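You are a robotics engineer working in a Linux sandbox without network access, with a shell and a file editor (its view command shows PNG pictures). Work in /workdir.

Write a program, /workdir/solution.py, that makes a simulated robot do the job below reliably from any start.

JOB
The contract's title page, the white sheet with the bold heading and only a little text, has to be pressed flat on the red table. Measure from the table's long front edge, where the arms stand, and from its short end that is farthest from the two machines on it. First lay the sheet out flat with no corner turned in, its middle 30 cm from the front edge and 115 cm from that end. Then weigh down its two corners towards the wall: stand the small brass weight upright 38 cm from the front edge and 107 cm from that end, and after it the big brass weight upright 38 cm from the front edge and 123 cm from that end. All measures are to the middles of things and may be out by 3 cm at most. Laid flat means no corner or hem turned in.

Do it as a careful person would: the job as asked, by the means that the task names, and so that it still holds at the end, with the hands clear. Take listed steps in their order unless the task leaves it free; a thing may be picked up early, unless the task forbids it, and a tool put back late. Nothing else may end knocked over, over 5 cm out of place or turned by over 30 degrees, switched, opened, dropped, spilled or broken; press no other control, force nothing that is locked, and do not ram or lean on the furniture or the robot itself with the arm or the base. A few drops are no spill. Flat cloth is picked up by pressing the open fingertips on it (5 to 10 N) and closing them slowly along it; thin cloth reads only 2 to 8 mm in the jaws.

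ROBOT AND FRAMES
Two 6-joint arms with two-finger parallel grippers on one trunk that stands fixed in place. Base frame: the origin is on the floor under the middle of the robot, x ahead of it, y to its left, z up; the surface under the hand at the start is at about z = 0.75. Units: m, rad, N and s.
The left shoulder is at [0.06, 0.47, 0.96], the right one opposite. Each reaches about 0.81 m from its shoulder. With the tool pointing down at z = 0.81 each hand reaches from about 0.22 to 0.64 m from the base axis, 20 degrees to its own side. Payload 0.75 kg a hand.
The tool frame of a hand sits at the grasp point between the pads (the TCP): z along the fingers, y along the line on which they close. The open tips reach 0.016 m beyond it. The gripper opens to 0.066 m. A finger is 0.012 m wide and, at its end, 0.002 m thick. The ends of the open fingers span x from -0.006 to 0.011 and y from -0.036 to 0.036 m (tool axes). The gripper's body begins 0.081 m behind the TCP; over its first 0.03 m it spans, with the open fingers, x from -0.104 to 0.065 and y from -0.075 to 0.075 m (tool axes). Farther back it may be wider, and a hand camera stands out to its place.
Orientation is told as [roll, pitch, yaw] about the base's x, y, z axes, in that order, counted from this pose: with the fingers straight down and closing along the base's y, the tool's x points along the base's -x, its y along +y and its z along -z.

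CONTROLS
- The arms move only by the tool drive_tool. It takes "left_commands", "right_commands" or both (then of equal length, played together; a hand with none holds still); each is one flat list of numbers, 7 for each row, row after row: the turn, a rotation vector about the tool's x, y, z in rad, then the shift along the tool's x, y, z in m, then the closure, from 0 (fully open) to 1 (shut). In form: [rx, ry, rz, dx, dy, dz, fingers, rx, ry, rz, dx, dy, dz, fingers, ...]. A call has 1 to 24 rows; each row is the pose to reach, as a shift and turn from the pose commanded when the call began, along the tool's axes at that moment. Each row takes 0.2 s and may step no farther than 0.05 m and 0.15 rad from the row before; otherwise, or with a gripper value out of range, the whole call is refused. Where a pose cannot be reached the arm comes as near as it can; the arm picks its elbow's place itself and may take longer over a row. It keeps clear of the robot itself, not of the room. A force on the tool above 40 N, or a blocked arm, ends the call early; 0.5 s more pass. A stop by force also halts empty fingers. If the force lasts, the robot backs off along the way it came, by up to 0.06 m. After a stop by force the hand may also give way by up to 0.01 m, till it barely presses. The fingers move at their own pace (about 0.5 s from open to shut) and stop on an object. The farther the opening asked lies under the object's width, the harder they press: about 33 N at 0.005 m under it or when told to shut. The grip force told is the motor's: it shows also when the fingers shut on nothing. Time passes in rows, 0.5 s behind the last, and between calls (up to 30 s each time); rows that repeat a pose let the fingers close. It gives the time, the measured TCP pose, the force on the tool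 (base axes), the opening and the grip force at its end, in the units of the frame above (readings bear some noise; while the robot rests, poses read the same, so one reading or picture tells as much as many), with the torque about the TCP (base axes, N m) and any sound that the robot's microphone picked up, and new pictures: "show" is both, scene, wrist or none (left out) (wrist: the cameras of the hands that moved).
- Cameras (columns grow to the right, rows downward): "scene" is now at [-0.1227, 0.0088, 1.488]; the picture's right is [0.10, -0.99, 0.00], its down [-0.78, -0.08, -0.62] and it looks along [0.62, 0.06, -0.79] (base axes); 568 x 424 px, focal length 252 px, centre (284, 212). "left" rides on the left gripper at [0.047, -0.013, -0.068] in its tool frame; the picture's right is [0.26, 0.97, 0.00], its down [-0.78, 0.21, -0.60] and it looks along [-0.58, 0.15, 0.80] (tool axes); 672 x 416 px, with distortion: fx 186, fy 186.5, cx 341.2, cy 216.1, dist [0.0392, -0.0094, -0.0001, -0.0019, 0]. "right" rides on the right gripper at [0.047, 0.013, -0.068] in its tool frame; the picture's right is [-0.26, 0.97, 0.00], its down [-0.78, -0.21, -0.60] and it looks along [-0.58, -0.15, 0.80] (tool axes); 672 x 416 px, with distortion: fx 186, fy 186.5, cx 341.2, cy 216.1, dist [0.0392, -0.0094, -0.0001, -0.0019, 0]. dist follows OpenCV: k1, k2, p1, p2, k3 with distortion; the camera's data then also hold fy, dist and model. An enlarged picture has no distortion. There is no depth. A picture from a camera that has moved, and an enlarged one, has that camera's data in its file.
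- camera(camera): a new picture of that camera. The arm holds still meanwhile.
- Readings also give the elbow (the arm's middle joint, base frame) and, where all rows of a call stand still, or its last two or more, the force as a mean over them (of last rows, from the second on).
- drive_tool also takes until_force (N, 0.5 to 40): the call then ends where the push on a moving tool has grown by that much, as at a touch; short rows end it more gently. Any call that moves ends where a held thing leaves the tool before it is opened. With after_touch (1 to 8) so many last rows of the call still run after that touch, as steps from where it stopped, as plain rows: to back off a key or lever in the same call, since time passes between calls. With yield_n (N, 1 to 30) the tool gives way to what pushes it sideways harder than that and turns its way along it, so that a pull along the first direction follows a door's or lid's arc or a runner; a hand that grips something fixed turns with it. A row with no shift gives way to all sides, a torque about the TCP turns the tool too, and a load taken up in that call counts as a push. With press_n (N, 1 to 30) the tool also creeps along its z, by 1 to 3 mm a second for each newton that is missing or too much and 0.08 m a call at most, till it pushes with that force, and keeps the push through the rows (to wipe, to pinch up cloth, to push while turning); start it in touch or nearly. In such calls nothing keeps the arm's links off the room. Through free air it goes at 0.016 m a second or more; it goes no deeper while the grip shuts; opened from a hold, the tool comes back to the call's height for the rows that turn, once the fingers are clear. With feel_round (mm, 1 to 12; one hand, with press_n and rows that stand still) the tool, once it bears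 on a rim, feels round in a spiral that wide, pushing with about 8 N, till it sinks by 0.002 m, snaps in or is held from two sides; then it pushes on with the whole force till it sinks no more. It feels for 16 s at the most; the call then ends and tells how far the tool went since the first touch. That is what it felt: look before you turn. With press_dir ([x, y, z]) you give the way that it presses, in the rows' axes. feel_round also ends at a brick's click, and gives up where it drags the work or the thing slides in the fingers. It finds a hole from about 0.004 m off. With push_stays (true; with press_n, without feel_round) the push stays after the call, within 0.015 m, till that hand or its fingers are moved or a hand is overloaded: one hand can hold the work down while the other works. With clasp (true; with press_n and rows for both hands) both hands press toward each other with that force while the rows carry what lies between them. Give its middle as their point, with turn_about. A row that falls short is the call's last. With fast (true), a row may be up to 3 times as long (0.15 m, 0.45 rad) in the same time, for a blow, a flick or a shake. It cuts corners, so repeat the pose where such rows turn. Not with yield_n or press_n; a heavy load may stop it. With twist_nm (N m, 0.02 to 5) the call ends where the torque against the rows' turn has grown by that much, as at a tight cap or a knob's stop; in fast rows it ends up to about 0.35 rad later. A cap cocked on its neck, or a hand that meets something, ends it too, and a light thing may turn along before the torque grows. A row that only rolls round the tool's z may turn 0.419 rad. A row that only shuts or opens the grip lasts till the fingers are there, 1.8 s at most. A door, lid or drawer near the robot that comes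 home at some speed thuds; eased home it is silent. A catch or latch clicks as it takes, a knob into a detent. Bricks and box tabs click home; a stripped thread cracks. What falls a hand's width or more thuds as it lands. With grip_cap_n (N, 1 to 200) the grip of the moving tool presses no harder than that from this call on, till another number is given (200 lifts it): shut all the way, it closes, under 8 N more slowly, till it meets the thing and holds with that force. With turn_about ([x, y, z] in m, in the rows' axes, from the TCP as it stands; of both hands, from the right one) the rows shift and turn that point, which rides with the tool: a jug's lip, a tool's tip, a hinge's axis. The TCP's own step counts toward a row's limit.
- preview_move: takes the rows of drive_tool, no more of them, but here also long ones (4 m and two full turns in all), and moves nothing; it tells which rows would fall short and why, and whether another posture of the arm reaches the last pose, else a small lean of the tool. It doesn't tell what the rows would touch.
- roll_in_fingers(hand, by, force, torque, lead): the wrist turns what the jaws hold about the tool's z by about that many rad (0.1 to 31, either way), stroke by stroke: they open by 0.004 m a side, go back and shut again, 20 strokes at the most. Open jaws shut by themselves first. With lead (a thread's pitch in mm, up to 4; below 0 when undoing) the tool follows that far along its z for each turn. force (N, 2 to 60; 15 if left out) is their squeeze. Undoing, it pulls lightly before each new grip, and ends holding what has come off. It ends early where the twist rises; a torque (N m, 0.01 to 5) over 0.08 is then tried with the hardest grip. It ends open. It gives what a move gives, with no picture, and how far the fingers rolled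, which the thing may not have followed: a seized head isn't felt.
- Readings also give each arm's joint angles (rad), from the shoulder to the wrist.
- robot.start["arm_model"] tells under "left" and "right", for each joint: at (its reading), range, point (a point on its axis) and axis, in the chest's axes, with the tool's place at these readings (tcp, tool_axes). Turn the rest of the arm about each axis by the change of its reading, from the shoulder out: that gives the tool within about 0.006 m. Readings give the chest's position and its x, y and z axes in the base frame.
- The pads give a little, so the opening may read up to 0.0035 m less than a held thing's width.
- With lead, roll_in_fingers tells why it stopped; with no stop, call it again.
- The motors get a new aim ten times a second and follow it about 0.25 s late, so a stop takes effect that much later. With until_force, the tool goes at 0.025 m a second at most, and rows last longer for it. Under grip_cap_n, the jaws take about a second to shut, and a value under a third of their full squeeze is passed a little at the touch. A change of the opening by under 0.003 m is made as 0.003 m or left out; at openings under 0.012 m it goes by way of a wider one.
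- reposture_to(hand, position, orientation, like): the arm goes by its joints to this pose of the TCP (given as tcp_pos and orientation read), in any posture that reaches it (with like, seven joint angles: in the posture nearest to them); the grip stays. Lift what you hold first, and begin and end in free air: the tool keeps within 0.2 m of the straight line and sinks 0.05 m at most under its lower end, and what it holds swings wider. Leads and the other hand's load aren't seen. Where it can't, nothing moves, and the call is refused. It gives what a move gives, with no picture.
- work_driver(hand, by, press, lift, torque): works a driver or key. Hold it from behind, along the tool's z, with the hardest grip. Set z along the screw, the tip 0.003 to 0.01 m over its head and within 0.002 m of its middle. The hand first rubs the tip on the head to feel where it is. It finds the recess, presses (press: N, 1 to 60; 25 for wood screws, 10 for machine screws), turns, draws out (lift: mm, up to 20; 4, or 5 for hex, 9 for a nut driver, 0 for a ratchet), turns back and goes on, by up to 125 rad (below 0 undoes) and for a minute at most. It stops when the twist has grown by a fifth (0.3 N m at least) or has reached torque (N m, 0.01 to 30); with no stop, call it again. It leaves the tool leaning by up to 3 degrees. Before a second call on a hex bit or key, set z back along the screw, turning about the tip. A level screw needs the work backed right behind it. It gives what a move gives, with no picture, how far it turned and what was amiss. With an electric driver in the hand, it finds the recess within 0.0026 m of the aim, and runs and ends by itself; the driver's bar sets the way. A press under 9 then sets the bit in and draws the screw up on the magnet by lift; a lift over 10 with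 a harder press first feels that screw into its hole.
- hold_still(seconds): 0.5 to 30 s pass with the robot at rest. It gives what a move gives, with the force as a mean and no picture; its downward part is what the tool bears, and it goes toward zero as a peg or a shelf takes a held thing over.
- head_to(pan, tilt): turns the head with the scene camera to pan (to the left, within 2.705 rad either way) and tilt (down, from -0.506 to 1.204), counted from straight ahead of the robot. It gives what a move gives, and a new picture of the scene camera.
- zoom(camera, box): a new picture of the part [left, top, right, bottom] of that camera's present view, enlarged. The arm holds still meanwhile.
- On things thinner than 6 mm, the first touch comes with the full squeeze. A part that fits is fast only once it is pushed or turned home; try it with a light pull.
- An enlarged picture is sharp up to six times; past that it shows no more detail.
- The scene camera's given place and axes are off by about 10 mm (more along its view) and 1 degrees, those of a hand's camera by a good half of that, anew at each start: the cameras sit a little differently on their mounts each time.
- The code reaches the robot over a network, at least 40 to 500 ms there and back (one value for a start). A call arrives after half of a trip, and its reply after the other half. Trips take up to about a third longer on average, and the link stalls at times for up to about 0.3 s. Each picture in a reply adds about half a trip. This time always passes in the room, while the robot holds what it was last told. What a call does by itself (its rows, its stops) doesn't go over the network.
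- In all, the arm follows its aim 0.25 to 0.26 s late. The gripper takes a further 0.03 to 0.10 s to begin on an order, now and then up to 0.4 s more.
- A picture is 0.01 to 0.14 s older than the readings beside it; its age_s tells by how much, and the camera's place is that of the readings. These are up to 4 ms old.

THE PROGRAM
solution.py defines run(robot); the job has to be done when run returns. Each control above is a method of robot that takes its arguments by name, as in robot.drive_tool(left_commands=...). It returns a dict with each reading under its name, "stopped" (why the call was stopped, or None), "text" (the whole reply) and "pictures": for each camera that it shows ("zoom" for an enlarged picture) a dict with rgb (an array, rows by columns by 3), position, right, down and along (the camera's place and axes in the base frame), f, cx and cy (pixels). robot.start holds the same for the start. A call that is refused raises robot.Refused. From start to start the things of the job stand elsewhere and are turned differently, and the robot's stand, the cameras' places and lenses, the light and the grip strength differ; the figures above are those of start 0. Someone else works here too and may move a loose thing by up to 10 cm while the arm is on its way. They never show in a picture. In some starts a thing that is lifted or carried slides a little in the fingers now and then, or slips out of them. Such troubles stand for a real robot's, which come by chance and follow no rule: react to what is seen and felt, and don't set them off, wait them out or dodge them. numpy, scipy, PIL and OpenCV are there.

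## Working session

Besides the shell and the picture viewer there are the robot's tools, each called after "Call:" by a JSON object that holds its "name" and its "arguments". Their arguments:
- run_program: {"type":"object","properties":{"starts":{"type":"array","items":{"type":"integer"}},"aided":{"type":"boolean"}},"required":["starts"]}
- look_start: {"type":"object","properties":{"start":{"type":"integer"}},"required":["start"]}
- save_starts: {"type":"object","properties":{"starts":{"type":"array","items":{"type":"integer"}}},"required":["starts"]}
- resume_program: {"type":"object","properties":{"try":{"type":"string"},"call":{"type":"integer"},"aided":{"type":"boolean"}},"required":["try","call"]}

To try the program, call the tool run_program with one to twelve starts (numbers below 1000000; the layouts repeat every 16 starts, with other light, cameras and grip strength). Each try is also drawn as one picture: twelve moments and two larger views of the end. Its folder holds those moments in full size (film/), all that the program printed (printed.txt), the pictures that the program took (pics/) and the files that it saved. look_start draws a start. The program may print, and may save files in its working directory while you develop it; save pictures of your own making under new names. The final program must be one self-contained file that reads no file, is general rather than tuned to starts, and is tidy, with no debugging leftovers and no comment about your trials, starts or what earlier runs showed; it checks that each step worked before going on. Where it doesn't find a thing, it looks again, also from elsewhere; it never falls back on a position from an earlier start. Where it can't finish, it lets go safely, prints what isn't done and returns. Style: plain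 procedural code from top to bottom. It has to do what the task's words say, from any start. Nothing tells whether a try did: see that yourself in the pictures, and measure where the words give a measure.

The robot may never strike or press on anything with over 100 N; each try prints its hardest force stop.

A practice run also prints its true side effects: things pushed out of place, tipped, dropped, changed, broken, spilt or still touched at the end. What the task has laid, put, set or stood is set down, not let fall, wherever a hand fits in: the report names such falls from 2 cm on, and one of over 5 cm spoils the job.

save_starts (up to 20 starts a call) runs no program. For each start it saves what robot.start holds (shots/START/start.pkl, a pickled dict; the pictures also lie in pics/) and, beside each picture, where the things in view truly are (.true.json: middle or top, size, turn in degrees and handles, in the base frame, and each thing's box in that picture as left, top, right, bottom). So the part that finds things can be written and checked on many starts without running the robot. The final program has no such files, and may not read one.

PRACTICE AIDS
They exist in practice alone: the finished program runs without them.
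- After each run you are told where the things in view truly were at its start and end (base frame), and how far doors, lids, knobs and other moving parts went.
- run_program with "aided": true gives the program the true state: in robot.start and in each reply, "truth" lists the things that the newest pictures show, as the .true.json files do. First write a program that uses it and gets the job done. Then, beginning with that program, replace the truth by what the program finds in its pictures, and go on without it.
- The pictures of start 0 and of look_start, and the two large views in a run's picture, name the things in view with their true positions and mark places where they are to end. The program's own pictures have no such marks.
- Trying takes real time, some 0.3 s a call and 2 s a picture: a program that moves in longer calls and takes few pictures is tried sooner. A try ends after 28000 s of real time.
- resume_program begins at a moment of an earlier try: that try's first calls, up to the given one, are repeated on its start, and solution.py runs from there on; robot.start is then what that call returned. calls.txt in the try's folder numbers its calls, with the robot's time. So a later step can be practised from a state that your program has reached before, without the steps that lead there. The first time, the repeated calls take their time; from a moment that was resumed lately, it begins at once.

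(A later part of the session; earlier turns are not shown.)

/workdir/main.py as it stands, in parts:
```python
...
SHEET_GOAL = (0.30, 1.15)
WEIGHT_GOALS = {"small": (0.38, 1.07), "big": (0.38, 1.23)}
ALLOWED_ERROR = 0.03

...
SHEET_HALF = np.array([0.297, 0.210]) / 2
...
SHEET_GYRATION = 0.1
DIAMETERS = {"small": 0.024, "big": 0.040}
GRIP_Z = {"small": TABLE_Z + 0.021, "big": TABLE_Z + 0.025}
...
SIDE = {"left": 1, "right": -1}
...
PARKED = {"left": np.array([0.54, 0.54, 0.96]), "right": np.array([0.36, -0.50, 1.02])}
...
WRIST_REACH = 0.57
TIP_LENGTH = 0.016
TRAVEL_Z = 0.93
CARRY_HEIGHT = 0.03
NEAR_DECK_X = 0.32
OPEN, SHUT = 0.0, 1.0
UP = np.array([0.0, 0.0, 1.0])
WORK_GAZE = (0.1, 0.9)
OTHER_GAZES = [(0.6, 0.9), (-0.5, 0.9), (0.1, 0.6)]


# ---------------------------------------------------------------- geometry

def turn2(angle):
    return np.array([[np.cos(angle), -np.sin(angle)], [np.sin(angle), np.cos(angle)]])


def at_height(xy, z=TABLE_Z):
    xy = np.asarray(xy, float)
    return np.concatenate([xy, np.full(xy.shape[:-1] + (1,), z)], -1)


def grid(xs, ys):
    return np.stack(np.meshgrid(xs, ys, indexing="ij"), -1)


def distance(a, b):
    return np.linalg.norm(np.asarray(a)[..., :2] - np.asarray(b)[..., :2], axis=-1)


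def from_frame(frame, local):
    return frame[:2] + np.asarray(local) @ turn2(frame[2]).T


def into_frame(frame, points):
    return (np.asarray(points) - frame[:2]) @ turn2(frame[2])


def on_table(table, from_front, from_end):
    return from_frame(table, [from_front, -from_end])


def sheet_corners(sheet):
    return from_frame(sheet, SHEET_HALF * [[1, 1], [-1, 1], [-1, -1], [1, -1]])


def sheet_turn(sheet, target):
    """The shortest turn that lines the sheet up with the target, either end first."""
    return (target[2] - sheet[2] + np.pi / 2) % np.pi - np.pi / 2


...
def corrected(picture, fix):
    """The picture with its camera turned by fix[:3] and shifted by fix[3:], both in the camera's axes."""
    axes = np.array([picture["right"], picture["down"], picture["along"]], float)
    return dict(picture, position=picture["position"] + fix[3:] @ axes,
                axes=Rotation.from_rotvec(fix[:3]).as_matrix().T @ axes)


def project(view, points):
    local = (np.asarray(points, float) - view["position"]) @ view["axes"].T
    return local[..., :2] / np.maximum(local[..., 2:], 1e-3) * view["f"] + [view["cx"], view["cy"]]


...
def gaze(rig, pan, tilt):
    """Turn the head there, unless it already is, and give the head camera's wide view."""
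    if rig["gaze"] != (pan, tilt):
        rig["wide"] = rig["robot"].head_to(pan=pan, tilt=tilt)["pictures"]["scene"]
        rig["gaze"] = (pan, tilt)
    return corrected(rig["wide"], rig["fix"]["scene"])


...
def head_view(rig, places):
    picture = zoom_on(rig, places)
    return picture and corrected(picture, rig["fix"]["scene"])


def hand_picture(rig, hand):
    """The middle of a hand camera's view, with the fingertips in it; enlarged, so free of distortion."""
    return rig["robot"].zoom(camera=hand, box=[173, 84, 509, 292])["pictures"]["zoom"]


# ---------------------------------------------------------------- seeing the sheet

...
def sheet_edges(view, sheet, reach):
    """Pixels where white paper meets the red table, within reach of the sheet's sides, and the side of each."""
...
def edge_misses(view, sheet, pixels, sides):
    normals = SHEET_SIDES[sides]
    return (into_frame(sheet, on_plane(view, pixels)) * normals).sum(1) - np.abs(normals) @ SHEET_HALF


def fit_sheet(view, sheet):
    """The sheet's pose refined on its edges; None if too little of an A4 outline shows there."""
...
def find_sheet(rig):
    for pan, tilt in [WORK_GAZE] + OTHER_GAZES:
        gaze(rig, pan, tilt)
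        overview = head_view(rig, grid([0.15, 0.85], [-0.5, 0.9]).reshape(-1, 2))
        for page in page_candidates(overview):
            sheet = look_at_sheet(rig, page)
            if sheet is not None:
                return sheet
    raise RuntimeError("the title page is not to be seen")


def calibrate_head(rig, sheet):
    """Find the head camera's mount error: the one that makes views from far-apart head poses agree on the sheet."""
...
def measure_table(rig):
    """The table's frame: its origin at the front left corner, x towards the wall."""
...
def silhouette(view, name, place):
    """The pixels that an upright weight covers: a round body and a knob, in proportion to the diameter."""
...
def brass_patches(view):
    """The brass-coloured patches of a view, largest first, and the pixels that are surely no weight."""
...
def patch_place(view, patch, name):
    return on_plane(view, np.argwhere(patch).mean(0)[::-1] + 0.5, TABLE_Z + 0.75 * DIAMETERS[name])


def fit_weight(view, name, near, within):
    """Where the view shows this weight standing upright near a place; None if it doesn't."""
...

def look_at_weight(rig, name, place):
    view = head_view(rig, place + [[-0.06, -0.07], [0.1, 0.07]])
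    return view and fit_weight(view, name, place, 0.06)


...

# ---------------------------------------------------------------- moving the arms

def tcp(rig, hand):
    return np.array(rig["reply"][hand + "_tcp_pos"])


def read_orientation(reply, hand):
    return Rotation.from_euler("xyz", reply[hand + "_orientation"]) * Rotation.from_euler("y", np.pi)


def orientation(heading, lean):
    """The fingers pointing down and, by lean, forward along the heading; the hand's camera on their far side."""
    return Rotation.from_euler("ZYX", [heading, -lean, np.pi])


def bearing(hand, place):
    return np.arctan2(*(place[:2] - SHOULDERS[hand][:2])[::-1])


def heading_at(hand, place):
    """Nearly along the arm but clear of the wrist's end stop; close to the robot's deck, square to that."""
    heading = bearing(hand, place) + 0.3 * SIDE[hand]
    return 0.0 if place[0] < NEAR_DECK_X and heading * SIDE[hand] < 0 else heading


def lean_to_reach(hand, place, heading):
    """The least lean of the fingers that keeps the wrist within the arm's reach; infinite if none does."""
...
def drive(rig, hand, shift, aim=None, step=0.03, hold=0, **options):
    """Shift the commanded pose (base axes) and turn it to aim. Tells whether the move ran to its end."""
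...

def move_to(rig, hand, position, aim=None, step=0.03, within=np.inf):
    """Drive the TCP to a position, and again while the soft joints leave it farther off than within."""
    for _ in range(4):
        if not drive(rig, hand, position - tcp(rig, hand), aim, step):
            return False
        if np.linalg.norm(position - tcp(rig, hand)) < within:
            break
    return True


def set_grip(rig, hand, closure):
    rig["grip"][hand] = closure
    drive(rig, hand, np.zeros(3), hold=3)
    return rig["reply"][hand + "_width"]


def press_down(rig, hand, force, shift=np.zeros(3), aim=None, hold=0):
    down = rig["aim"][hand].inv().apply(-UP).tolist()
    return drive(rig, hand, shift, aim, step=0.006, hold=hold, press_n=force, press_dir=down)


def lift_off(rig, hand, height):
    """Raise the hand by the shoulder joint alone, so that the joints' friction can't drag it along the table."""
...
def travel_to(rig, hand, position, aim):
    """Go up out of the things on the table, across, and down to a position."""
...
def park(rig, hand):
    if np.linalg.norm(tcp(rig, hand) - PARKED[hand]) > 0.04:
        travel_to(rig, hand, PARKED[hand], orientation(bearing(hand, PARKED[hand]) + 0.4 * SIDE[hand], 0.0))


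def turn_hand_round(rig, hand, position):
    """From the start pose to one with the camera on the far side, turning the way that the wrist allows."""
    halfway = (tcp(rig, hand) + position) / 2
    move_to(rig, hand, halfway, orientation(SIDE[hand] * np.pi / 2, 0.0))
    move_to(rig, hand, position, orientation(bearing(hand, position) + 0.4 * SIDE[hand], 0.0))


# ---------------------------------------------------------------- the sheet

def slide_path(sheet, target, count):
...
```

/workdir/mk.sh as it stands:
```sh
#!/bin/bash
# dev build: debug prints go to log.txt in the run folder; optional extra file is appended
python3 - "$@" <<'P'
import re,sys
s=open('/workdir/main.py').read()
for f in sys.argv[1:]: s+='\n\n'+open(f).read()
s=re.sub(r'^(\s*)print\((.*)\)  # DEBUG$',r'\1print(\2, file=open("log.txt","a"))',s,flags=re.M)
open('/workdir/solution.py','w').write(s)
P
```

View /workdir/pics/a.png

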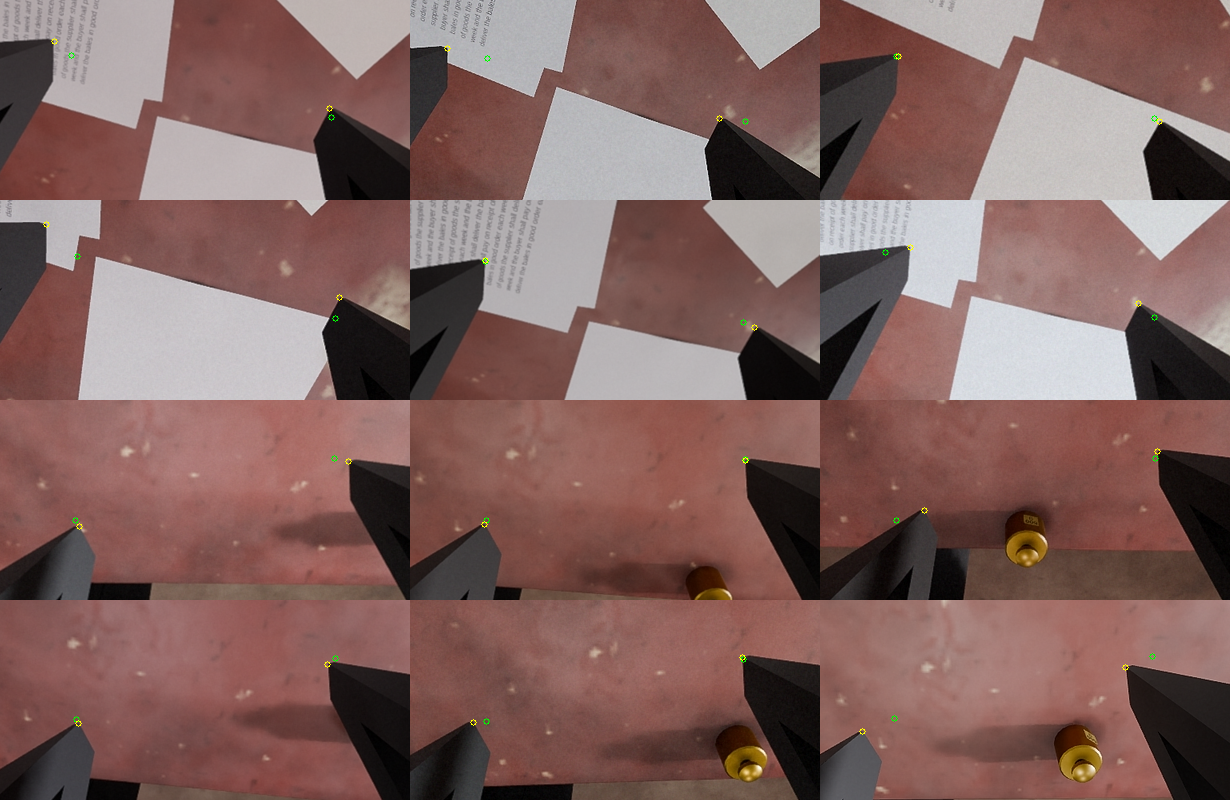

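```bash
cd /workdir && cp main.py old/main_v1.py 2>/dev/null || (mkdir -p old && cp main.py old/main_v1.py); python3 - <<'P'
s=open('main.py').read()
head=s[:s.index('# ---------------------------------------------------------------- moving the arms')]

head=head.replace('''TIP_LENGTH = 0.016
''','''TIP_LENGTH = 0.016
TIP_CORNERS = np.array([[0.006, -0.033, TIP_LENGTH], [0.006, 0.033, TIP_LENGTH]])
''').replace('CARRY_HEIGHT = 0.03','CARRY_HEIGHT = 0.022').replace('OPEN, SHUT = 0.0, 1.0','OPEN, NEARLY_SHUT, SHUT = 0.0, 0.95, 1.0')
head=head.replace('''OTHER_GAZES = [(0.6, 0.9), (-0.5, 0.9), (0.1, 0.6)]
''','''OTHER_GAZES = [(0.6, 0.9), (-0.5, 0.9), (0.1, 0.6)]
HAND_VIEW_WHOLE = [0, 0, 672, 416]
HAND_VIEW_MIDDLE = [173, 84, 509, 292]
''')
a=head.index('def hand_picture'); b=head.index('# ---------------------------------------------------------------- seeing the sheet')
head=head[:a]+'''def hand_picture(rig, hand, box):
    """A part of a hand camera's view; enlarged, so free of distortion."""
    rig["reply"] = rig["robot"].zoom(camera=hand, box=box)
    return rig["reply"]["pictures"]["zoom"]


'''+head[b:]
head=head.replace('''def sheet_turn(sheet, target):''','''def gap_to_sheets(place, sheets):
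    """How far a place lies outside the nearest of these poses of the sheet; negative on the sheet."""
    return min((np.abs(into_frame(sheet, place)) - SHEET_HALF).max() for sheet in sheets)


def sheet_turn(sheet, target):''')
head=head.replace('''        overview = head_view(rig, grid([0.15, 0.85], [-0.5, 0.9]).reshape(-1, 2))
''','''        overview = head_view(rig, grid([0.15, 0.85], [-0.5, 0.9]).reshape(-1, 2))
''')
a=head.index('def look_at_weight')
head=head[:a]+'''def look_at_weight(rig, name, place, height=0.0):
    """Where the head camera sees this weight upright near a place, its foot at that height over the table."""
    view = head_view(rig, place + [[-0.06, -0.07], [0.1, 0.07]])
    return view and fit_weight(dict(view, position=view["position"] - height * UP), name, place, 0.06)


def weight_guesses(rig, name):
    """Where the weight may stand: where it was last seen or put, then at each brass patch of a fitting size."""
    if name in rig["weights"]:
        yield rig["weights"][name]
    overview = head_view(rig, grid([0.18, 0.75], [-0.6, 0.5]).reshape(-1, 2))
    for patch in brass_patches(overview)[0]:
        guess = patch_place(overview, patch, name)
        size = patch.sum() / (silhouette(overview, name, guess).sum() + 1)
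        if 0.15 < guess[0] < 0.8 and abs(guess[1]) < 0.7 and 0.2 < size < 1.6:
            yield guess


def find_weight(rig, name):
    for pan, tilt in [WORK_GAZE] + OTHER_GAZES:
        gaze(rig, pan, tilt)
        for guess in weight_guesses(rig, name):
            place = look_at_weight(rig, name, guess)
            if place is not None:
                rig["weights"][name] = place
                return place
    raise RuntimeError(f"the {name} weight is not to be seen standing on the table")


'''
arms=s[s.index('# ---------------------------------------------------------------- moving the arms'):s.index('# ---------------------------------------------------------------- the sheet\n')]
a=arms.index('def move_to'); b=arms.index('def set_grip')
arms=arms[:a]+'''def move_to(rig, hand, position, aim=None, step=0.03, within=np.inf):
    """Drive the TCP to a position, and again while the soft joints leave it farther off than within."""
    for _ in range(4):
        if not drive(rig, hand, position - tcp(rig, hand), aim, step):
            return False
        miss = tcp(rig, hand) - position
        if np.linalg.norm(miss) < within:
            break
        if miss[2] > BLOCKED_HEIGHT:
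            print("   !! blocked")  # DEBUG
            return False
    return True


'''+arms[b:]
head=head.replace('NEAR_DECK_X = 0.32\n','BLOCKED_HEIGHT = 0.017\nNEAR_DECK_X = 0.32\n')
tail='''# ---------------------------------------------------------------- seeing where the hands are

def calibrate_hand(rig, hand):
    """Find a hand camera's mount error from the open fingertips' corners, which shutting the fingers uncovers."""
    set_grip(rig, hand, NEARLY_SHUT)
    shut = hand_picture(rig, hand, HAND_VIEW_MIDDLE)
    set_grip(rig, hand, OPEN)
    opened = hand_picture(rig, hand, HAND_VIEW_MIDDLE)
    with_tips, without = (cv2.GaussianBlur(np.float32(one["rgb"][..., 0]), (0, 0), 1) + 1 for one in (opened, shut))
    fingers = np.uint8(without * np.median((with_tips / without)[:100]) - with_tips > 20)
    pixels = np.argwhere(cv2.morphologyEx(fingers, cv2.MORPH_OPEN, np.ones((5, 5))))[:, ::-1] + 0.5

    tool = read_orientation(rig["reply"], hand)
    corners = tcp(rig, hand) + tool.apply(TIP_CORNERS)
    beyond = corners + tool.apply(0.001 * np.sign(TIP_CORNERS) * [1, -1, 1])
    seen = []
    for expected, ahead in project(corrected(opened, np.zeros(6)), np.stack([corners, beyond], 1)):
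        near = pixels[distance(pixels, expected) < 85]
        if len(near) == 0:
            return False
        seen.append(near[(near @ (ahead - expected)).argmax()])
    spread = np.array([0.01, 0.01, 0.01, 0.005, 0.005, 0.007])
    fix = least_squares(lambda fix: np.append(project(corrected(opened, fix), corners) - seen, fix / spread),
                        np.zeros(6), x_scale=0.01).x
    print("   hand calibration", hand, fix.round(4), np.linalg.norm(fix / spread).round(1))  # DEBUG
    if np.linalg.norm(fix / spread) > 5:
        return False
    rig["fix"][hand] = fix
    return True


def reading_error(rig, hand, sheet):
    """How far the TCP reads from where it truly is, by the sheet's outline in the hand's camera; zero if unclear."""
    picture = hand_picture(rig, hand, HAND_VIEW_WHOLE)
    mount, spread = rig["fix"][hand], np.repeat([0.06, 0.015], 3)
    pose = np.zeros(6)
    for reach in (0.04, 0.04, 0.01):
        pixels, sides = sheet_edges(corrected(picture, mount + pose), sheet, reach)
        pose = least_squares(lambda pose: np.append(
            edge_misses(corrected(picture, mount + pose), sheet, pixels, sides) / 0.001, pose / spread),
            pose, loss="soft_l1", x_scale=0.01).x
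    read, true = corrected(picture, mount), corrected(picture, mount + pose)
    error = tcp(rig, hand) - true["position"] - (tcp(rig, hand) - read["position"]) @ read["axes"].T @ true["axes"]
    print("   reading error", error.round(4), pose.round(3), np.bincount(sides, minlength=4))  # DEBUG
    return error * [1, 1, 0] if len(sides) >= 15 and np.linalg.norm(error) < 0.03 else np.zeros(3)


# ---------------------------------------------------------------- the weights

def holds(rig, hand, name):
    return abs(rig["reply"][hand + "_width"] - DIAMETERS[name]) < 0.005


def grasp(rig, hand, name, place, lean):
    """Steer the open fingers round the weight by the hand's camera and shut them. Tells whether they hold it."""
    rig["grip"][hand] = OPEN
    if not travel_to(rig, hand, at_height(place, GRIP_Z[name] + 0.07), orientation(heading_at(hand, place), lean)):
        return False
    for height in (0.045, 0.045, 0.015, 0.0):
        view = corrected(hand_picture(rig, hand, HAND_VIEW_MIDDLE), rig["fix"][hand])
        place = fit_weight(view, name, place, 0.04)
        print("   hand sees", height, None if place is None else (place - tcp(rig, hand)[:2]).round(4))  # DEBUG
        if place is None or not move_to(rig, hand, at_height(place, GRIP_Z[name] + height), step=0.01, within=0.003):
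            return False
    print("   last", fit_weight(corrected(hand_picture(rig, hand, HAND_VIEW_MIDDLE), rig["fix"][hand]), name, place, 0.04), tcp(rig, hand))  # DEBUG
    set_grip(rig, hand, SHUT)
    return holds(rig, hand, name)


def carry(rig, hand, name, stops, lean):
    """Take the held weight low over the table through the stops, as long as it stays in the fingers."""
    route = [tcp(rig, hand)[:2]]
    for stop in stops:
        route.extend(np.linspace(route[-1], stop, int(np.ceil(distance(route[-1], stop) / 0.06)) + 1)[1:])
    others = [place for other, place in rig["weights"].items() if other != name]
    crossing = any(distance(route[1:], place).min() < 0.06 for place in others)
    height = tcp(rig, hand)[2] + CARRY_HEIGHT + (0.055 if crossing else 0.0)
    if not (lift_off(rig, hand, 0.03) and move_to(rig, hand, at_height(route[0], height), step=0.006, within=0.008)):
        return False
    for place in route[1:]:
        aim = orientation(heading_at(hand, place), lean)
        if not (holds(rig, hand, name) and move_to(rig, hand, at_height(place, height), aim, step=0.015)):
            return False
    return holds(rig, hand, name)


def line_up(rig, hand, name, target, grip_z):
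    """Bring the held weight just over the target, checked by the head camera."""
    aim_at = tcp(rig, hand)[:2]
    for _ in range(3):
        if not move_to(rig, hand, at_height(aim_at, grip_z + 0.012), step=0.005, within=0.003):
            return
        seen = look_at_weight(rig, name, target, tcp(rig, hand)[2] - grip_z)
        print("   head sees", None if seen is None else (seen - target).round(4))  # DEBUG
        if seen is None or distance(seen, target) < 0.004 or not holds(rig, hand, name):
            return
        aim_at = tcp(rig, hand)[:2] + target - seen


def put_down(rig, hand):
    """Stand what the fingers still hold on the table, let go and take the hand away."""
    if rig["grip"][hand] == SHUT:
        if rig["reply"][hand + "_width"] > 0.004:
            press_down(rig, hand, 5, hold=18)
            drive(rig, hand, 0.003 * UP)
        set_grip(rig, hand, OPEN)
        lift_off(rig, hand, 0.05)
    park(rig, hand)


def lean_for(hand, places):
    """The lean with which one grasp reaches all these places; infinite if the table or the deck leaves no room."""
    lean = max(lean_to_reach(hand, place, heading_at(hand, place)) for place in places)
    return lean if lean <= (0.2 if min(place[0] for place in places) < NEAR_DECK_X else 0.7) else np.inf


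def move_weight(rig, hand, name, stops):
    place, lean = rig["weights"][name], lean_for(hand, [rig["weights"][name], *stops])
    print("move", name, hand, place.round(4), np.round(stops, 4).tolist(), "lean", lean)  # DEBUG
    if grasp(rig, hand, name, place, lean):
        gripped_at = tcp(rig, hand)
        if carry(rig, hand, name, np.array(stops) + gripped_at[:2] - place, lean):
            line_up(rig, hand, name, stops[-1], gripped_at[2])
            rig["weights"][name] = stops[-1]
    put_down(rig, hand)


def move_aside(rig, name, sheets, towards, suits=lambda spot: True):
    """Stand a weight on the strip along the table's front, clear of the sheet and the other weight."""
    strip = from_frame(rig["table"], grid(np.arange(0.07, 0.18, 0.02), np.arange(-1.7, -1.1, 0.02)).reshape(-1, 2))
    others = [place for other, place in rig["weights"].items() if other != name]
    for spot in sorted(strip, key=lambda spot: distance(spot, towards)):
        if gap_to_sheets(spot, sheets) > 0.06 and all(distance(spot, place) > 0.1 for place in others) and suits(spot):
            hand = min(SIDE, key=lambda hand: lean_for(hand, [rig["weights"][name], spot]))
            if lean_for(hand, [rig["weights"][name], spot]) < np.inf:
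                return move_weight(rig, hand, name, [spot])
    raise RuntimeError(f"the {name} weight is out of reach")


def stand_weight(rig, sheet, name, tolerance):
    """Bring a weight to its goal, by way of a spot beside the sheet where one grasp can't reach both ends."""
    goal = on_table(rig["table"], *WEIGHT_GOALS[name])
    run_up = from_frame(np.append(goal, rig["table"][2]), [-0.12, 0.0])
    for _ in range(10):
        place = find_weight(rig, name)
        print(name, "at", place.round(4), "error", (place - goal).round(4))  # DEBUG
        if distance(place, goal) < tolerance:
            return
        if lean_for("left", [place, goal]) < np.inf:
            move_weight(rig, "left", name, [goal] if distance(place, goal) < 0.13 else [run_up, goal])
        else:
            move_aside(rig, name, [sheet], goal, lambda spot: lean_for("left", [spot, goal]) < np.inf)
    raise RuntimeError(f"the {name} weight could not be stood at its place")


# ---------------------------------------------------------------- the sheet

def slide_path(sheet, target):
    """The sheet's poses on the circular arc that takes it to the target."""
    turn, chord = sheet_turn(sheet, target), target[:2] - sheet[:2]
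    return [np.append(sheet[:2] + turn2(turn * (part - 1) / 2) @ chord * part
                      * np.sinc(turn * part / 2 / np.pi) / np.sinc(turn / 2 / np.pi), sheet[2] + turn * part)
            for part in np.linspace(0, 1, int(np.ceil(distance(sheet, target) / 0.04)) + 1)]


def towing_offset(sheet, target):
    """How far left of the sheet's middle a fingertip has to tow it for the table's friction to turn it as wanted."""
    return -SHEET_GYRATION ** 2 * sheet_turn(sheet, target) / max(distance(sheet, target), 1e-4)


def slide_sheet(rig, sheet, target):
    """One stroke: press the shut fingertips on the sheet and tow it to the target."""
    path = slide_path(sheet, target)
    start_direction = np.arctan2(*(target[:2] - sheet[:2])[::-1]) - sheet_turn(sheet, target) / 2
    spot = turn2(start_direction - sheet[2]) @ [0.035, np.clip(towing_offset(sheet, target), -0.07, 0.07)]
    tips = [from_frame(pose, spot) for pose in path]
    turns = [pose[2] - sheet[2] for pose in path]
    heading = max(bearing("left", tip) + 0.3 - turn for tip, turn in zip(tips, turns))
    lean = max(lean_to_reach("left", tip, heading + turn) for tip, turn in zip(tips, turns))
    if lean == np.inf:
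        raise RuntimeError("the sheet is out of reach")
    aims = [orientation(heading + turn, lean) for turn in turns]
    tcps = np.array([at_height(tip) - TIP_LENGTH * aim.apply(UP) for tip, aim in zip(tips, aims)])

    rig["grip"]["left"] = OPEN
    if not travel_to(rig, "left", tcps[0] + 0.07 * UP, aims[0]):
        return
    tcps += reading_error(rig, "left", sheet)
    rig["grip"]["left"] = NEARLY_SHUT
    if not (move_to(rig, "left", tcps[0] + 0.015 * UP, step=0.01, within=0.003) and press_down(rig, "left", 7, hold=14)):
        return
    view = head_view(rig, sheet_corners(sheet))
    seen = view and fit_sheet(view, sheet)
    print("   sheet under hand", seen, "spot", spot.round(3), "target", target.round(3))  # DEBUG
    if seen is not None and sheet_error(seen, sheet) < 0.012:
        tcps += tcp(rig, "left") - tcps[0]
        for position, aim in [*zip(tcps[1:], aims[1:]), (tcps[-1], aims[-1])]:
            shift = (position - tcp(rig, "left")) * [1, 1, 0]
            if np.linalg.norm(shift) > 0.002 and not press_down(rig, "left", 7, shift, aim):
                break
    lift_off(rig, "left", 0.06)


def sheet_error(sheet, goal):
    """How far the sheet's worst corner is from where it should be."""
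    lined_up = np.append(goal[:2], sheet[2] + sheet_turn(sheet, goal))
    return distance(sheet_corners(sheet), sheet_corners(lined_up)).max()


def lay_sheet(rig, goal, tolerance):
    """Slide the sheet to a stop short of the goal and from there onto it; a weight in its way is moved first."""
    stopover = np.append(from_frame(goal, [0.01, 0.05]), goal[2])
    for strokes in range(12):
        sheet = find_sheet(rig)
        print("sheet", sheet.round(4), "goal", goal.round(4), "error", sheet_error(sheet, goal).round(4))  # DEBUG
        if sheet_error(sheet, goal) < tolerance + 0.0005 * strokes:
            return sheet
        direct = distance(sheet, goal) < 0.1 and abs(towing_offset(sheet, goal)) < 0.07
        target = goal if direct else stopover
        swept = slide_path(sheet, target) + [stopover, goal]
        gaps = {name: gap_to_sheets(find_weight(rig, name), swept) - DIAMETERS[name] / 2 for name in DIAMETERS}
        nearest = min(gaps, key=gaps.get)
        print("   gaps", gaps)  # DEBUG
        if gaps[nearest] < 0.01:
            move_aside(rig, nearest, swept, rig["weights"][nearest])
        else:
            slide_sheet(rig, sheet, target)
            park(rig, "left")
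    raise RuntimeError("the sheet could not be slid to its place")


# ---------------------------------------------------------------- the job

def survey(rig):
    """Turn the hands round, calibrate the three cameras and measure the table."""
    for hand, spot in [("left", PARKED["left"]), ("right", np.array([0.42, -0.17, 1.0]))]:
        turn_hand_round(rig, hand, spot)
        if not (calibrate_hand(rig, hand) or drive(rig, hand, np.array([0.04, 0.0, -0.04])) and calibrate_hand(rig, hand)):
            print(f"The {hand} hand's camera is used as it is given.")
    if not any(calibrate_head(rig, find_sheet(rig)) for _ in range(3)):
        raise RuntimeError("the head camera could not be calibrated on the sheet")
    rig["table"] = measure_table(rig)
    print("table", rig["table"].round(4))  # DEBUG
    park(rig, "right")


def faults(rig, sheet_goal):
    """What a fresh look shows to be amiss."""
    sheet = find_sheet(rig)
    print("final sheet", sheet.round(4))  # DEBUG
    found = ["the sheet is not at its place"] if distance(sheet, sheet_goal) > ACCEPTED_ERROR else []
    for name, goal in WEIGHT_GOALS.items():
        place = find_weight(rig, name)
        print("final", name, place.round(4), gap_to_sheets(place, [sheet]))  # DEBUG
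        if distance(place, on_table(rig["table"], *goal)) > ACCEPTED_ERROR or gap_to_sheets(place, [sheet]) > -0.005:
            found.append(f"the {name} weight is not at its place on the sheet")
    return found


def run(robot):
    rig = {"robot": robot, "reply": robot.start, "gaze": None, "wide": None, "table": None, "weights": {},
           "aim": {hand: read_orientation(robot.start, hand) for hand in SIDE},
           "grip": {hand: OPEN for hand in SIDE},
           "fix": {camera: np.zeros(6) for camera in ("scene", "left", "right")}}
    try:
        survey(rig)
        sheet_goal = np.append(on_table(rig["table"], *SHEET_GOAL), rig["table"][2])
        for _ in range(3):
            sheet = lay_sheet(rig, sheet_goal, 0.012)
            for name in WEIGHT_GOALS:
                stand_weight(rig, sheet, name, 0.012)
            amiss = faults(rig, sheet_goal)
            if not amiss:
                print("Done: the sheet lies at its place under both weights.")
                return
        print("Not done:", "; ".join(amiss))
    except (RuntimeError, robot.Refused) as trouble:
        for hand in SIDE:
            put_down(rig, hand)
        print("Not done:", trouble)
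'''
head=head.replace('ALLOWED_ERROR = 0.03','ACCEPTED_ERROR = 0.022')
open('main.py','w').write(head+arms+tail)
P
cat > t8.py <<'E'
import pickle,cv2,numpy as np,json,glob
exec(open('main.py').read())
np.set_printoptions(precision=4,suppress=True,linewidth=150)
sheet=np.array([.36,.34,.488]); goal=np.array([.49,.17,0])
for so in ([.5,.22,0],[.49,.22,0.1],[.48,.22,0.15]):
    so=np.array(so)
    path=[]
    for a,b in ((sheet,so),(so,goal)):
        p=slide_path(a,b)
        for u,v in zip(p,p[1:]): path+=list(np.linspace(u,v,8))
    print(so,'tissue',gap_to_sheets(np.array([.572,.411]),path),'roll',gap_to_sheets(np.array([.55,-.04]),path)-.052, 'roll2',gap_to_sheets(np.array([.67,-.045]),path)-.052)
    g=[]
    for s in range(16):
        t=json.load(open(glob.glob(f'shots/{s}/pics/*scene.true.json')[0]))
        t=t if isinstance(t,list) else t.get('things',t)
        d={x['name']:x for x in t}
        c=np.array(d['title contract sheet']['middle'][:2])-[.36,.34]
        w=d.get('hundred gram weight')
        g.append(None if w is None else round(gap_to_sheets(np.array(w['middle'][:2])-c,path)-.012,3))
    print(g)
E
python3 t8.py
```

```text
[0.5  0.22 0.  ] tissue 0.0009075714941801649 roll 0.053000000000000026 roll2 0.05800000000000003Traceback (most recent call last):
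  File "/workdir/t8.py", line 17, in <module>
    c=np.array(d['title contract sheet']['middle'][:2])-[.36,.34]
               ~~~~~~~~~~~~~~~~~~~~~~~~~^^^^^^^^^^
KeyError: 'middle'
```

```bash
cd /workdir && python3 -c "
import json,glob
t=json.load(open(glob.glob('shots/1/pics/*scene.true.json')[0]))
t=t if isinstance(t,list) else t.get('things',t)
for x in t:
    if 'title' in x['name'] or 'gram' in x['name']: print(x)
"; wc -l main.py
```

```text
{'name': 'title contract sheet', 'centre': [0.36, 0.34, 0.75], 'corners': [[0.442, 0.502, 0.75], [0.18, 0.363, 0.75], [0.278, 0.178, 0.75], [0.54, 0.317, 0.75]], 'top_z': 0.751, 'own_corners': [[0.54, 0.317, 0.75], [0.442, 0.502, 0.75], [0.18, 0.363, 0.75], [0.278, 0.178, 0.75]], 'lies_open': 1.0, 'box': [188, 221, 256, 293]}
{'name': 'hundred gram weight', 'centre': [0.243, 0.135, 0.767], 'size': [0.024, 0.024, 0.034], 'yaw': 146.0, 'tilt': 0, 'foot_top_z': [0.75, 0.784], 'box': [262, 285, 270, 294]}
806 main.py
```

```bash
cd /workdir && sed -i "s/\['middle'\]/['centre']/g; s/for so in (.*/for so in ([.5,.22,0],[.49,.22,0.1],[.48,.21,0.1],[.49,.21,0.15]):/" t8.py && python3 t8.py | sed 's/np.float64//g'
```

```text
[0.5  0.22 0.  ] tissue 0.0009075714941801649 roll 0.053000000000000026 roll2 0.05800000000000003
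[(0.058), (0.039), (0.045), (0.043), (0.026), (0.05), (0.027), (0.045), (0.073), (0.048), (0.05), (0.063), (0.077), (0.026), (0.055), (0.083)]
[0.49 0.22 0.1 ] tissue 0.00667136953180783 roll 0.053000000000000026 roll2 0.058
[(0.058), (0.039), (0.045), (0.04), (0.024), (0.05), (0.027), (0.043), (0.073), (0.047), (0.05), (0.063), (0.077), (0.026), (0.055), (0.083)]
[0.48 0.21 0.1 ] tissue 0.01291026008967297 roll 0.053000000000000026 roll2 0.058
[(0.053), (0.039), (0.045), (0.035), (0.022), (0.05), (0.027), (0.038), (0.073), (0.044), (0.05), (0.063), (0.077), (0.026), (0.055), (0.083)]
[0.49 0.21 0.15] tissue 0.009410763460370244 roll 0.053000000000000026 roll2 0.05800000000000006
[(0.058), (0.039), (0.045), (0.04), (0.023), (0.05), (0.027), (0.042), (0.073), (0.046), (0.05), (0.063), (0.077), (0.026), (0.055), (0.083)]
```

```bash
cd /workdir && sed -i 's/from_frame(goal, \[0.01, 0.05\])/from_frame(goal, [-0.01, 0.04])/' main.py && ./mk.sh && python3 -c "import ast;ast.parse(open('/workdir/solution.py').read())"
```

```text
(no output)
```

Call:
{"name": "run_program", "arguments": {"starts": [0,2,8]}}

```text
start 0: the program crashed; ended at 11 s after 6 calls; force stops 0; side effects: none; picture: runs/014_start0/film.png
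truly, at the start (base frame, m): title contract sheet middle [0.36, 0.34, 0.75], its own corners [[0.54, 0.317, 0.75], [0.442, 0.502, 0.75], [0.18, 0.363, 0.75], [0.278, 0.178, 0.75]], 100% lying open; hundred gram weight middle [0.271, 0.056, 0.767], turned -36.0 degrees; half kilo weight middle [0.274, -0.375, 0.779], turned 162.0 degrees; plain toilet roll middle [0.55, -0.04, 0.799], turned -150.0 degrees; plain toilet roll middle [0.54, -0.16, 0.799], turned 0.0 degrees; plain toilet roll middle [0.67, -0.045, 0.799], turned -80.0 degrees; plain toilet roll middle [0.66, -0.17, 0.799], turned 70.0 degrees; tissue strip middle [0.72, 0.465, 0.75], its own corners [[0.572, 0.411, 0.75], [0.872, 0.421, 0.75], [0.868, 0.519, 0.75], [0.568, 0.509, 0.75]], 100% lying open
truly, at the end (base frame, m): title contract sheet middle [0.36, 0.34, 0.75], its own corners [[0.54, 0.317, 0.75], [0.442, 0.502, 0.75], [0.18, 0.363, 0.75], [0.278, 0.178, 0.75]], 100% lying open; hundred gram weight middle [0.271, 0.056, 0.767], turned -36.0 degrees; half kilo weight middle [0.274, -0.375, 0.779], turned 162.0 degrees; middle contract sheet middle [0.456, 0.687, 0.751], its own corners [[0.42, 0.509, 0.751], [0.612, 0.594, 0.751], [0.492, 0.865, 0.75], [0.3, 0.78, 0.75]], 100% lying open; last contract sheet middle [0.462, 0.69, 0.75], its own corners [[0.455, 0.508, 0.75], [0.631, 0.623, 0.75], [0.469, 0.872, 0.75], [0.293, 0.757, 0.75]], 100% lying open; tissue strip middle [0.72, 0.465, 0.75], its own corners [[0.572, 0.411, 0.75], [0.872, 0.421, 0.75], [0.868, 0.519, 0.75], [0.568, 0.509, 0.75]], 100% lying open; plain toilet roll middle [0.55, -0.04, 0.799], turned -150.0 degrees; plain toilet roll middle [0.54, -0.16, 0.799], turned 0.0 degrees; wrapped toilet roll middle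 [0.8, 0.34, 0.799], turned -40.0 degrees; plain toilet roll middle [0.67, -0.045, 0.799], turned -80.0 degrees; plain toilet roll middle [0.66, -0.17, 0.799], turned 70.0 degrees; rucksack middle [0.685, 0.956, 0.967], turned 4.0 degrees; wrapped toilet roll middle [0.8, 0.22, 0.799], turned -65.0 degrees
Traceback (most recent call last):
  File "solution.py", line 792, in run
    survey(rig)
    ~~~~~~^^^^^
  File "solution.py", line 764, in survey
    if not (calibrate_hand(rig, hand) or drive(rig, hand, np.array([0.04, 0.0, -0.04])) and calibrate_hand(rig, hand)):
            ~~~~~~~~~~~~~~^^^^^^^^^^^
  File "solution.py", line 539, in calibrate_hand
    tool = read_orientation(rig["reply"], hand)
  File "solution.py", line 423, in read_orientation
    return Rotation.from_euler("xyz", reply[hand + "_orientation"]) * Rotation.from_euler("y", np.pi)
                                      ~~~~~^^^^^^^^^^^^^^^^^^^^^^^
KeyError: 'left_orientation'

start 2: the program crashed; ended at 10 s after 6 calls; force stops 0; side effects: none; picture: runs/014_start2/film.png
truly, at the start (base frame, m): title contract sheet middle [0.41, 0.34, 0.75], its own corners [[0.59, 0.317, 0.75], [0.492, 0.502, 0.75], [0.23, 0.363, 0.75], [0.328, 0.178, 0.75]], 100% lying open; hundred gram weight middle [0.299, 0.111, 0.767], turned 88.0 degrees; half kilo weight middle [0.274, -0.178, 0.779], turned 77.0 degrees; plain toilet roll middle [0.6, -0.04, 0.799], turned -150.0 degrees; plain toilet roll middle [0.59, -0.16, 0.799], turned 0.0 degrees; plain toilet roll middle [0.72, -0.045, 0.799], turned -80.0 degrees; plain toilet roll middle [0.71, -0.17, 0.799], turned 70.0 degrees
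truly, at the end (base frame, m): title contract sheet middle [0.41, 0.34, 0.75], its own corners [[0.59, 0.317, 0.75], [0.492, 0.502, 0.75], [0.23, 0.363, 0.75], [0.328, 0.178, 0.75]], 100% lying open; hundred gram weight middle [0.299, 0.111, 0.767], turned 88.0 degrees; half kilo weight middle [0.274, -0.178, 0.779], turned 77.0 degrees; middle contract sheet middle [0.506, 0.687, 0.751], its own corners [[0.47, 0.509, 0.751], [0.662, 0.594, 0.751], [0.542, 0.865, 0.75], [0.35, 0.78, 0.75]], 100% lying open; last contract sheet middle [0.512, 0.69, 0.75], its own corners [[0.505, 0.508, 0.75], [0.681, 0.623, 0.75], [0.519, 0.872, 0.75], [0.343, 0.757, 0.75]], 100% lying open; tissue strip middle [0.77, 0.465, 0.75], its own corners [[0.622, 0.411, 0.75], [0.922, 0.421, 0.75], [0.918, 0.519, 0.75], [0.618, 0.509, 0.75]], 100% lying open; plain toilet roll middle [0.6, -0.04, 0.799], turned -150.0 degrees; plain toilet roll middle [0.59, -0.16, 0.799], turned 0.0 degrees; wrapped toilet roll middle [0.85, 0.34, 0.799], turned -40.0 degrees; plain toilet roll middle [0.72, -0.045, 0.799], turned -80.0 degrees; plain toilet roll middle [0.71, -0.17, 0.799], turned 70.0 degrees
Traceback (most recent call last):
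  File "solution.py", line 792, in run
    survey(rig)
    ~~~~~~^^^^^
  File "solution.py", line 764, in survey
    if not (calibrate_hand(rig, hand) or drive(rig, hand, np.array([0.04, 0.0, -0.04])) and calibrate_hand(rig, hand)):
            ~~~~~~~~~~~~~~^^^^^^^^^^^
  File "solution.py", line 539, in calibrate_hand
    tool = read_orientation(rig["reply"], hand)
  File "solution.py", line 423, in read_orientation
    return Rotation.from_euler("xyz", reply[hand + "_orientation"]) * Rotation.from_euler("y", np.pi)
                                      ~~~~~^^^^^^^^^^^^^^^^^^^^^^^
KeyError: 'left_orientation'

start 8: the program crashed; ended at 11 s after 6 calls; force stops 0; side effects: none; picture: runs/014_start8/film.png
truly, at the start (base frame, m): title contract sheet middle [0.36, 0.29, 0.75], its own corners [[0.54, 0.267, 0.75], [0.442, 0.452, 0.75], [0.18, 0.313, 0.75], [0.278, 0.128, 0.75]], 100% lying open; hundred gram weight middle [0.227, 0.043, 0.767], turned 44.0 degrees; half kilo weight middle [0.248, -0.294, 0.779], turned -10.0 degrees; plain toilet roll middle [0.55, -0.09, 0.799], turned -150.0 degrees; plain toilet roll middle [0.54, -0.21, 0.799], turned 0.0 degrees
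truly, at the end (base frame, m): title contract sheet middle [0.36, 0.29, 0.75], its own corners [[0.54, 0.267, 0.75], [0.442, 0.452, 0.75], [0.18, 0.313, 0.75], [0.278, 0.128, 0.75]], 100% lying open; hundred gram weight middle [0.227, 0.043, 0.767], turned 44.0 degrees; half kilo weight middle [0.248, -0.294, 0.779], turned -10.0 degrees; last contract sheet middle [0.462, 0.64, 0.75], its own corners [[0.455, 0.458, 0.75], [0.631, 0.573, 0.75], [0.469, 0.822, 0.75], [0.293, 0.707, 0.75]], 100% lying open; middle contract sheet middle [0.456, 0.637, 0.751], its own corners [[0.42, 0.459, 0.751], [0.612, 0.544, 0.751], [0.492, 0.815, 0.75], [0.3, 0.73, 0.75]], 100% lying open; tissue strip middle [0.72, 0.415, 0.75], its own corners [[0.572, 0.361, 0.75], [0.872, 0.371, 0.75], [0.868, 0.469, 0.75], [0.568, 0.459, 0.75]], 100% lying open; wrapped toilet roll middle [0.8, 0.29, 0.799], turned -40.0 degrees; plain toilet roll middle [0.55, -0.09, 0.799], turned -150.0 degrees; rucksack middle [0.685, 0.906, 0.967], turned 4.0 degrees; plain toilet roll middle [0.54, -0.21, 0.799], turned 0.0 degrees
Traceback (most recent call last):
  File "solution.py", line 792, in run
    survey(rig)
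    ~~~~~~^^^^^
  File "solution.py", line 764, in survey
    if not (calibrate_hand(rig, hand) or drive(rig, hand, np.array([0.04, 0.0, -0.04])) and calibrate_hand(rig, hand)):
            ~~~~~~~~~~~~~~^^^^^^^^^^^
  File "solution.py", line 539, in calibrate_hand
    tool = read_orientation(rig["reply"], hand)
  File "solution.py", line 423, in read_orientation
    return Rotation.from_euler("xyz", reply[hand + "_orientation"]) * Rotation.from_euler("y", np.pi)
                                      ~~~~~^^^^^^^^^^^^^^^^^^^^^^^
KeyError: 'left_orientation'
```

```bash
cd /workdir && python3 - <<'P'
s=open('main.py').read()
s=s.replace('''    """A part of a hand camera's view; enlarged, so free of distortion."""
    rig["reply"] = rig["robot"].zoom(camera=hand, box=box)
    return rig["reply"]["pictures"]["zoom"]
''','''    """A part of a hand camera's view once the arm has settled; enlarged, so free of distortion."""
    rig["reply"] = rig["robot"].hold_still(seconds=0.5)
    return rig["robot"].zoom(camera=hand, box=box)["pictures"]["zoom"]
''')
open('main.py','w').write(s)
P
./mk.sh
```

```text
(no output)
```

Call:
{"name": "run_program", "arguments": {"starts": [0,2]}}

```text
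start 0: the program ran to its end; ended at 485 s after 309 calls; force stops 0; side effects: none; picture: runs/015_start0/film.png
truly, at the start (base frame, m): title contract sheet middle [0.36, 0.34, 0.75], its own corners [[0.54, 0.317, 0.75], [0.442, 0.502, 0.75], [0.18, 0.363, 0.75], [0.278, 0.178, 0.75]], 100% lying open; hundred gram weight middle [0.271, 0.056, 0.767], turned -36.0 degrees; half kilo weight middle [0.274, -0.375, 0.779], turned 162.0 degrees; plain toilet roll middle [0.55, -0.04, 0.799], turned -150.0 degrees; plain toilet roll middle [0.54, -0.16, 0.799], turned 0.0 degrees; plain toilet roll middle [0.67, -0.045, 0.799], turned -80.0 degrees; plain toilet roll middle [0.66, -0.17, 0.799], turned 70.0 degrees; tissue strip middle [0.72, 0.465, 0.75], its own corners [[0.572, 0.411, 0.75], [0.872, 0.421, 0.75], [0.868, 0.519, 0.75], [0.568, 0.509, 0.75]], 100% lying open
truly, at the end (base frame, m): title contract sheet middle [0.486, 0.169, 0.75], its own corners [[0.637, 0.067, 0.75], [0.633, 0.277, 0.75], [0.336, 0.27, 0.75], [0.34, 0.06, 0.75]], 100% lying open; hundred gram weight middle [0.579, 0.252, 0.767], turned -39.0 degrees; half kilo weight middle [0.576, 0.087, 0.779], turned -122.0 degrees; roll wrapper crank middle [0.596, -0.575, 0.923], turned to 0.0 degrees (shut 0.0, open 360.0); middle contract sheet middle [0.456, 0.687, 0.751], its own corners [[0.42, 0.509, 0.751], [0.612, 0.594, 0.751], [0.492, 0.865, 0.75], [0.3, 0.78, 0.75]], 100% lying open; last contract sheet middle [0.462, 0.69, 0.75], its own corners [[0.455, 0.508, 0.75], [0.631, 0.623, 0.75], [0.469, 0.872, 0.75], [0.293, 0.757, 0.75]], 100% lying open; tissue strip middle [0.72, 0.465, 0.75], its own corners [[0.572, 0.411, 0.75], [0.872, 0.421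, 0.75], [0.868, 0.519, 0.75], [0.568, 0.509, 0.75]], 100% lying open; wrapped toilet roll middle [0.8, 0.34, 0.799], turned -40.0 degrees; roll wrapper turntable middle [0.64, -0.39, 0.807], turned to 0.0 degrees (shut 0.0, open 360.0); banded twin pack middle [0.58, -0.725, 0.799], turned 0.0 degrees; rucksack middle [0.685, 0.956, 0.967], turned 4.0 degrees
truly, parts that move: roll wrapper turntable turns from 0 (shut) to 360 (open) degrees: 0 at the start, 0 to 0 on the way, 0 at the end; roll wrapper crank turns from 0 (shut) to 360 (open) degrees: 0 at the start, 0 to 0 on the way, 0 at the end
Done: the sheet lies at its place under both weights.

start 2: the program ran to its end; ended at 913 s after 733 calls; force stops 10, the hardest at 40 N; side effects: none; picture: runs/015_start2/film.png
truly, at the start (base frame, m): title contract sheet middle [0.41, 0.34, 0.75], its own corners [[0.59, 0.317, 0.75], [0.492, 0.502, 0.75], [0.23, 0.363, 0.75], [0.328, 0.178, 0.75]], 100% lying open; hundred gram weight middle [0.299, 0.111, 0.767], turned 88.0 degrees; half kilo weight middle [0.274, -0.178, 0.779], turned 77.0 degrees; plain toilet roll middle [0.6, -0.04, 0.799], turned -150.0 degrees; plain toilet roll middle [0.59, -0.16, 0.799], turned 0.0 degrees; plain toilet roll middle [0.72, -0.045, 0.799], turned -80.0 degrees; plain toilet roll middle [0.71, -0.17, 0.799], turned 70.0 degrees
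truly, at the end (base frame, m): title contract sheet middle [0.565, 0.159, 0.75], its own corners [[0.733, 0.089, 0.75], [0.686, 0.294, 0.75], [0.396, 0.228, 0.75], [0.444, 0.023, 0.75]], 100% lying open; hundred gram weight middle [0.315, 0.196, 0.767], turned 96.0 degrees; half kilo weight middle [0.514, 0.035, 0.779], turned 163.0 degrees; middle contract sheet middle [0.506, 0.687, 0.751], its own corners [[0.47, 0.509, 0.751], [0.662, 0.594, 0.751], [0.542, 0.865, 0.75], [0.35, 0.78, 0.75]], 100% lying open; last contract sheet middle [0.512, 0.69, 0.75], its own corners [[0.505, 0.508, 0.75], [0.681, 0.623, 0.75], [0.519, 0.872, 0.75], [0.343, 0.757, 0.75]], 100% lying open; roll wrapper crank middle [0.646, -0.575, 0.923], turned to 0.0 degrees (shut 0.0, open 360.0); tissue strip middle [0.77, 0.465, 0.75], its own corners [[0.622, 0.411, 0.75], [0.922, 0.421, 0.75], [0.918, 0.519, 0.75], [0.618, 0.509, 0.75]], 100% lying open; wrapped toilet roll middle [0.85, 0.34, 0.799], turned -40.0 degrees; roll wrapper turntable middle [0.69, -0.39, 0.807], turned to 0.0 degrees (shut 0.0, open 360.0); banded twin pack middle [0.63, -0.725, 0.799], turned 0.0 degrees
truly, parts that move: roll wrapper turntable turns from 0 (shut) to 360 (open) degrees: 0 at the start, 0 to 0 on the way, 0 at the end; roll wrapper crank turns from 0 (shut) to 360 (open) degrees: 0 at the start, 0 to 0 on the way, 0 at the end
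Not done: the sheet could not be slid to its place
```

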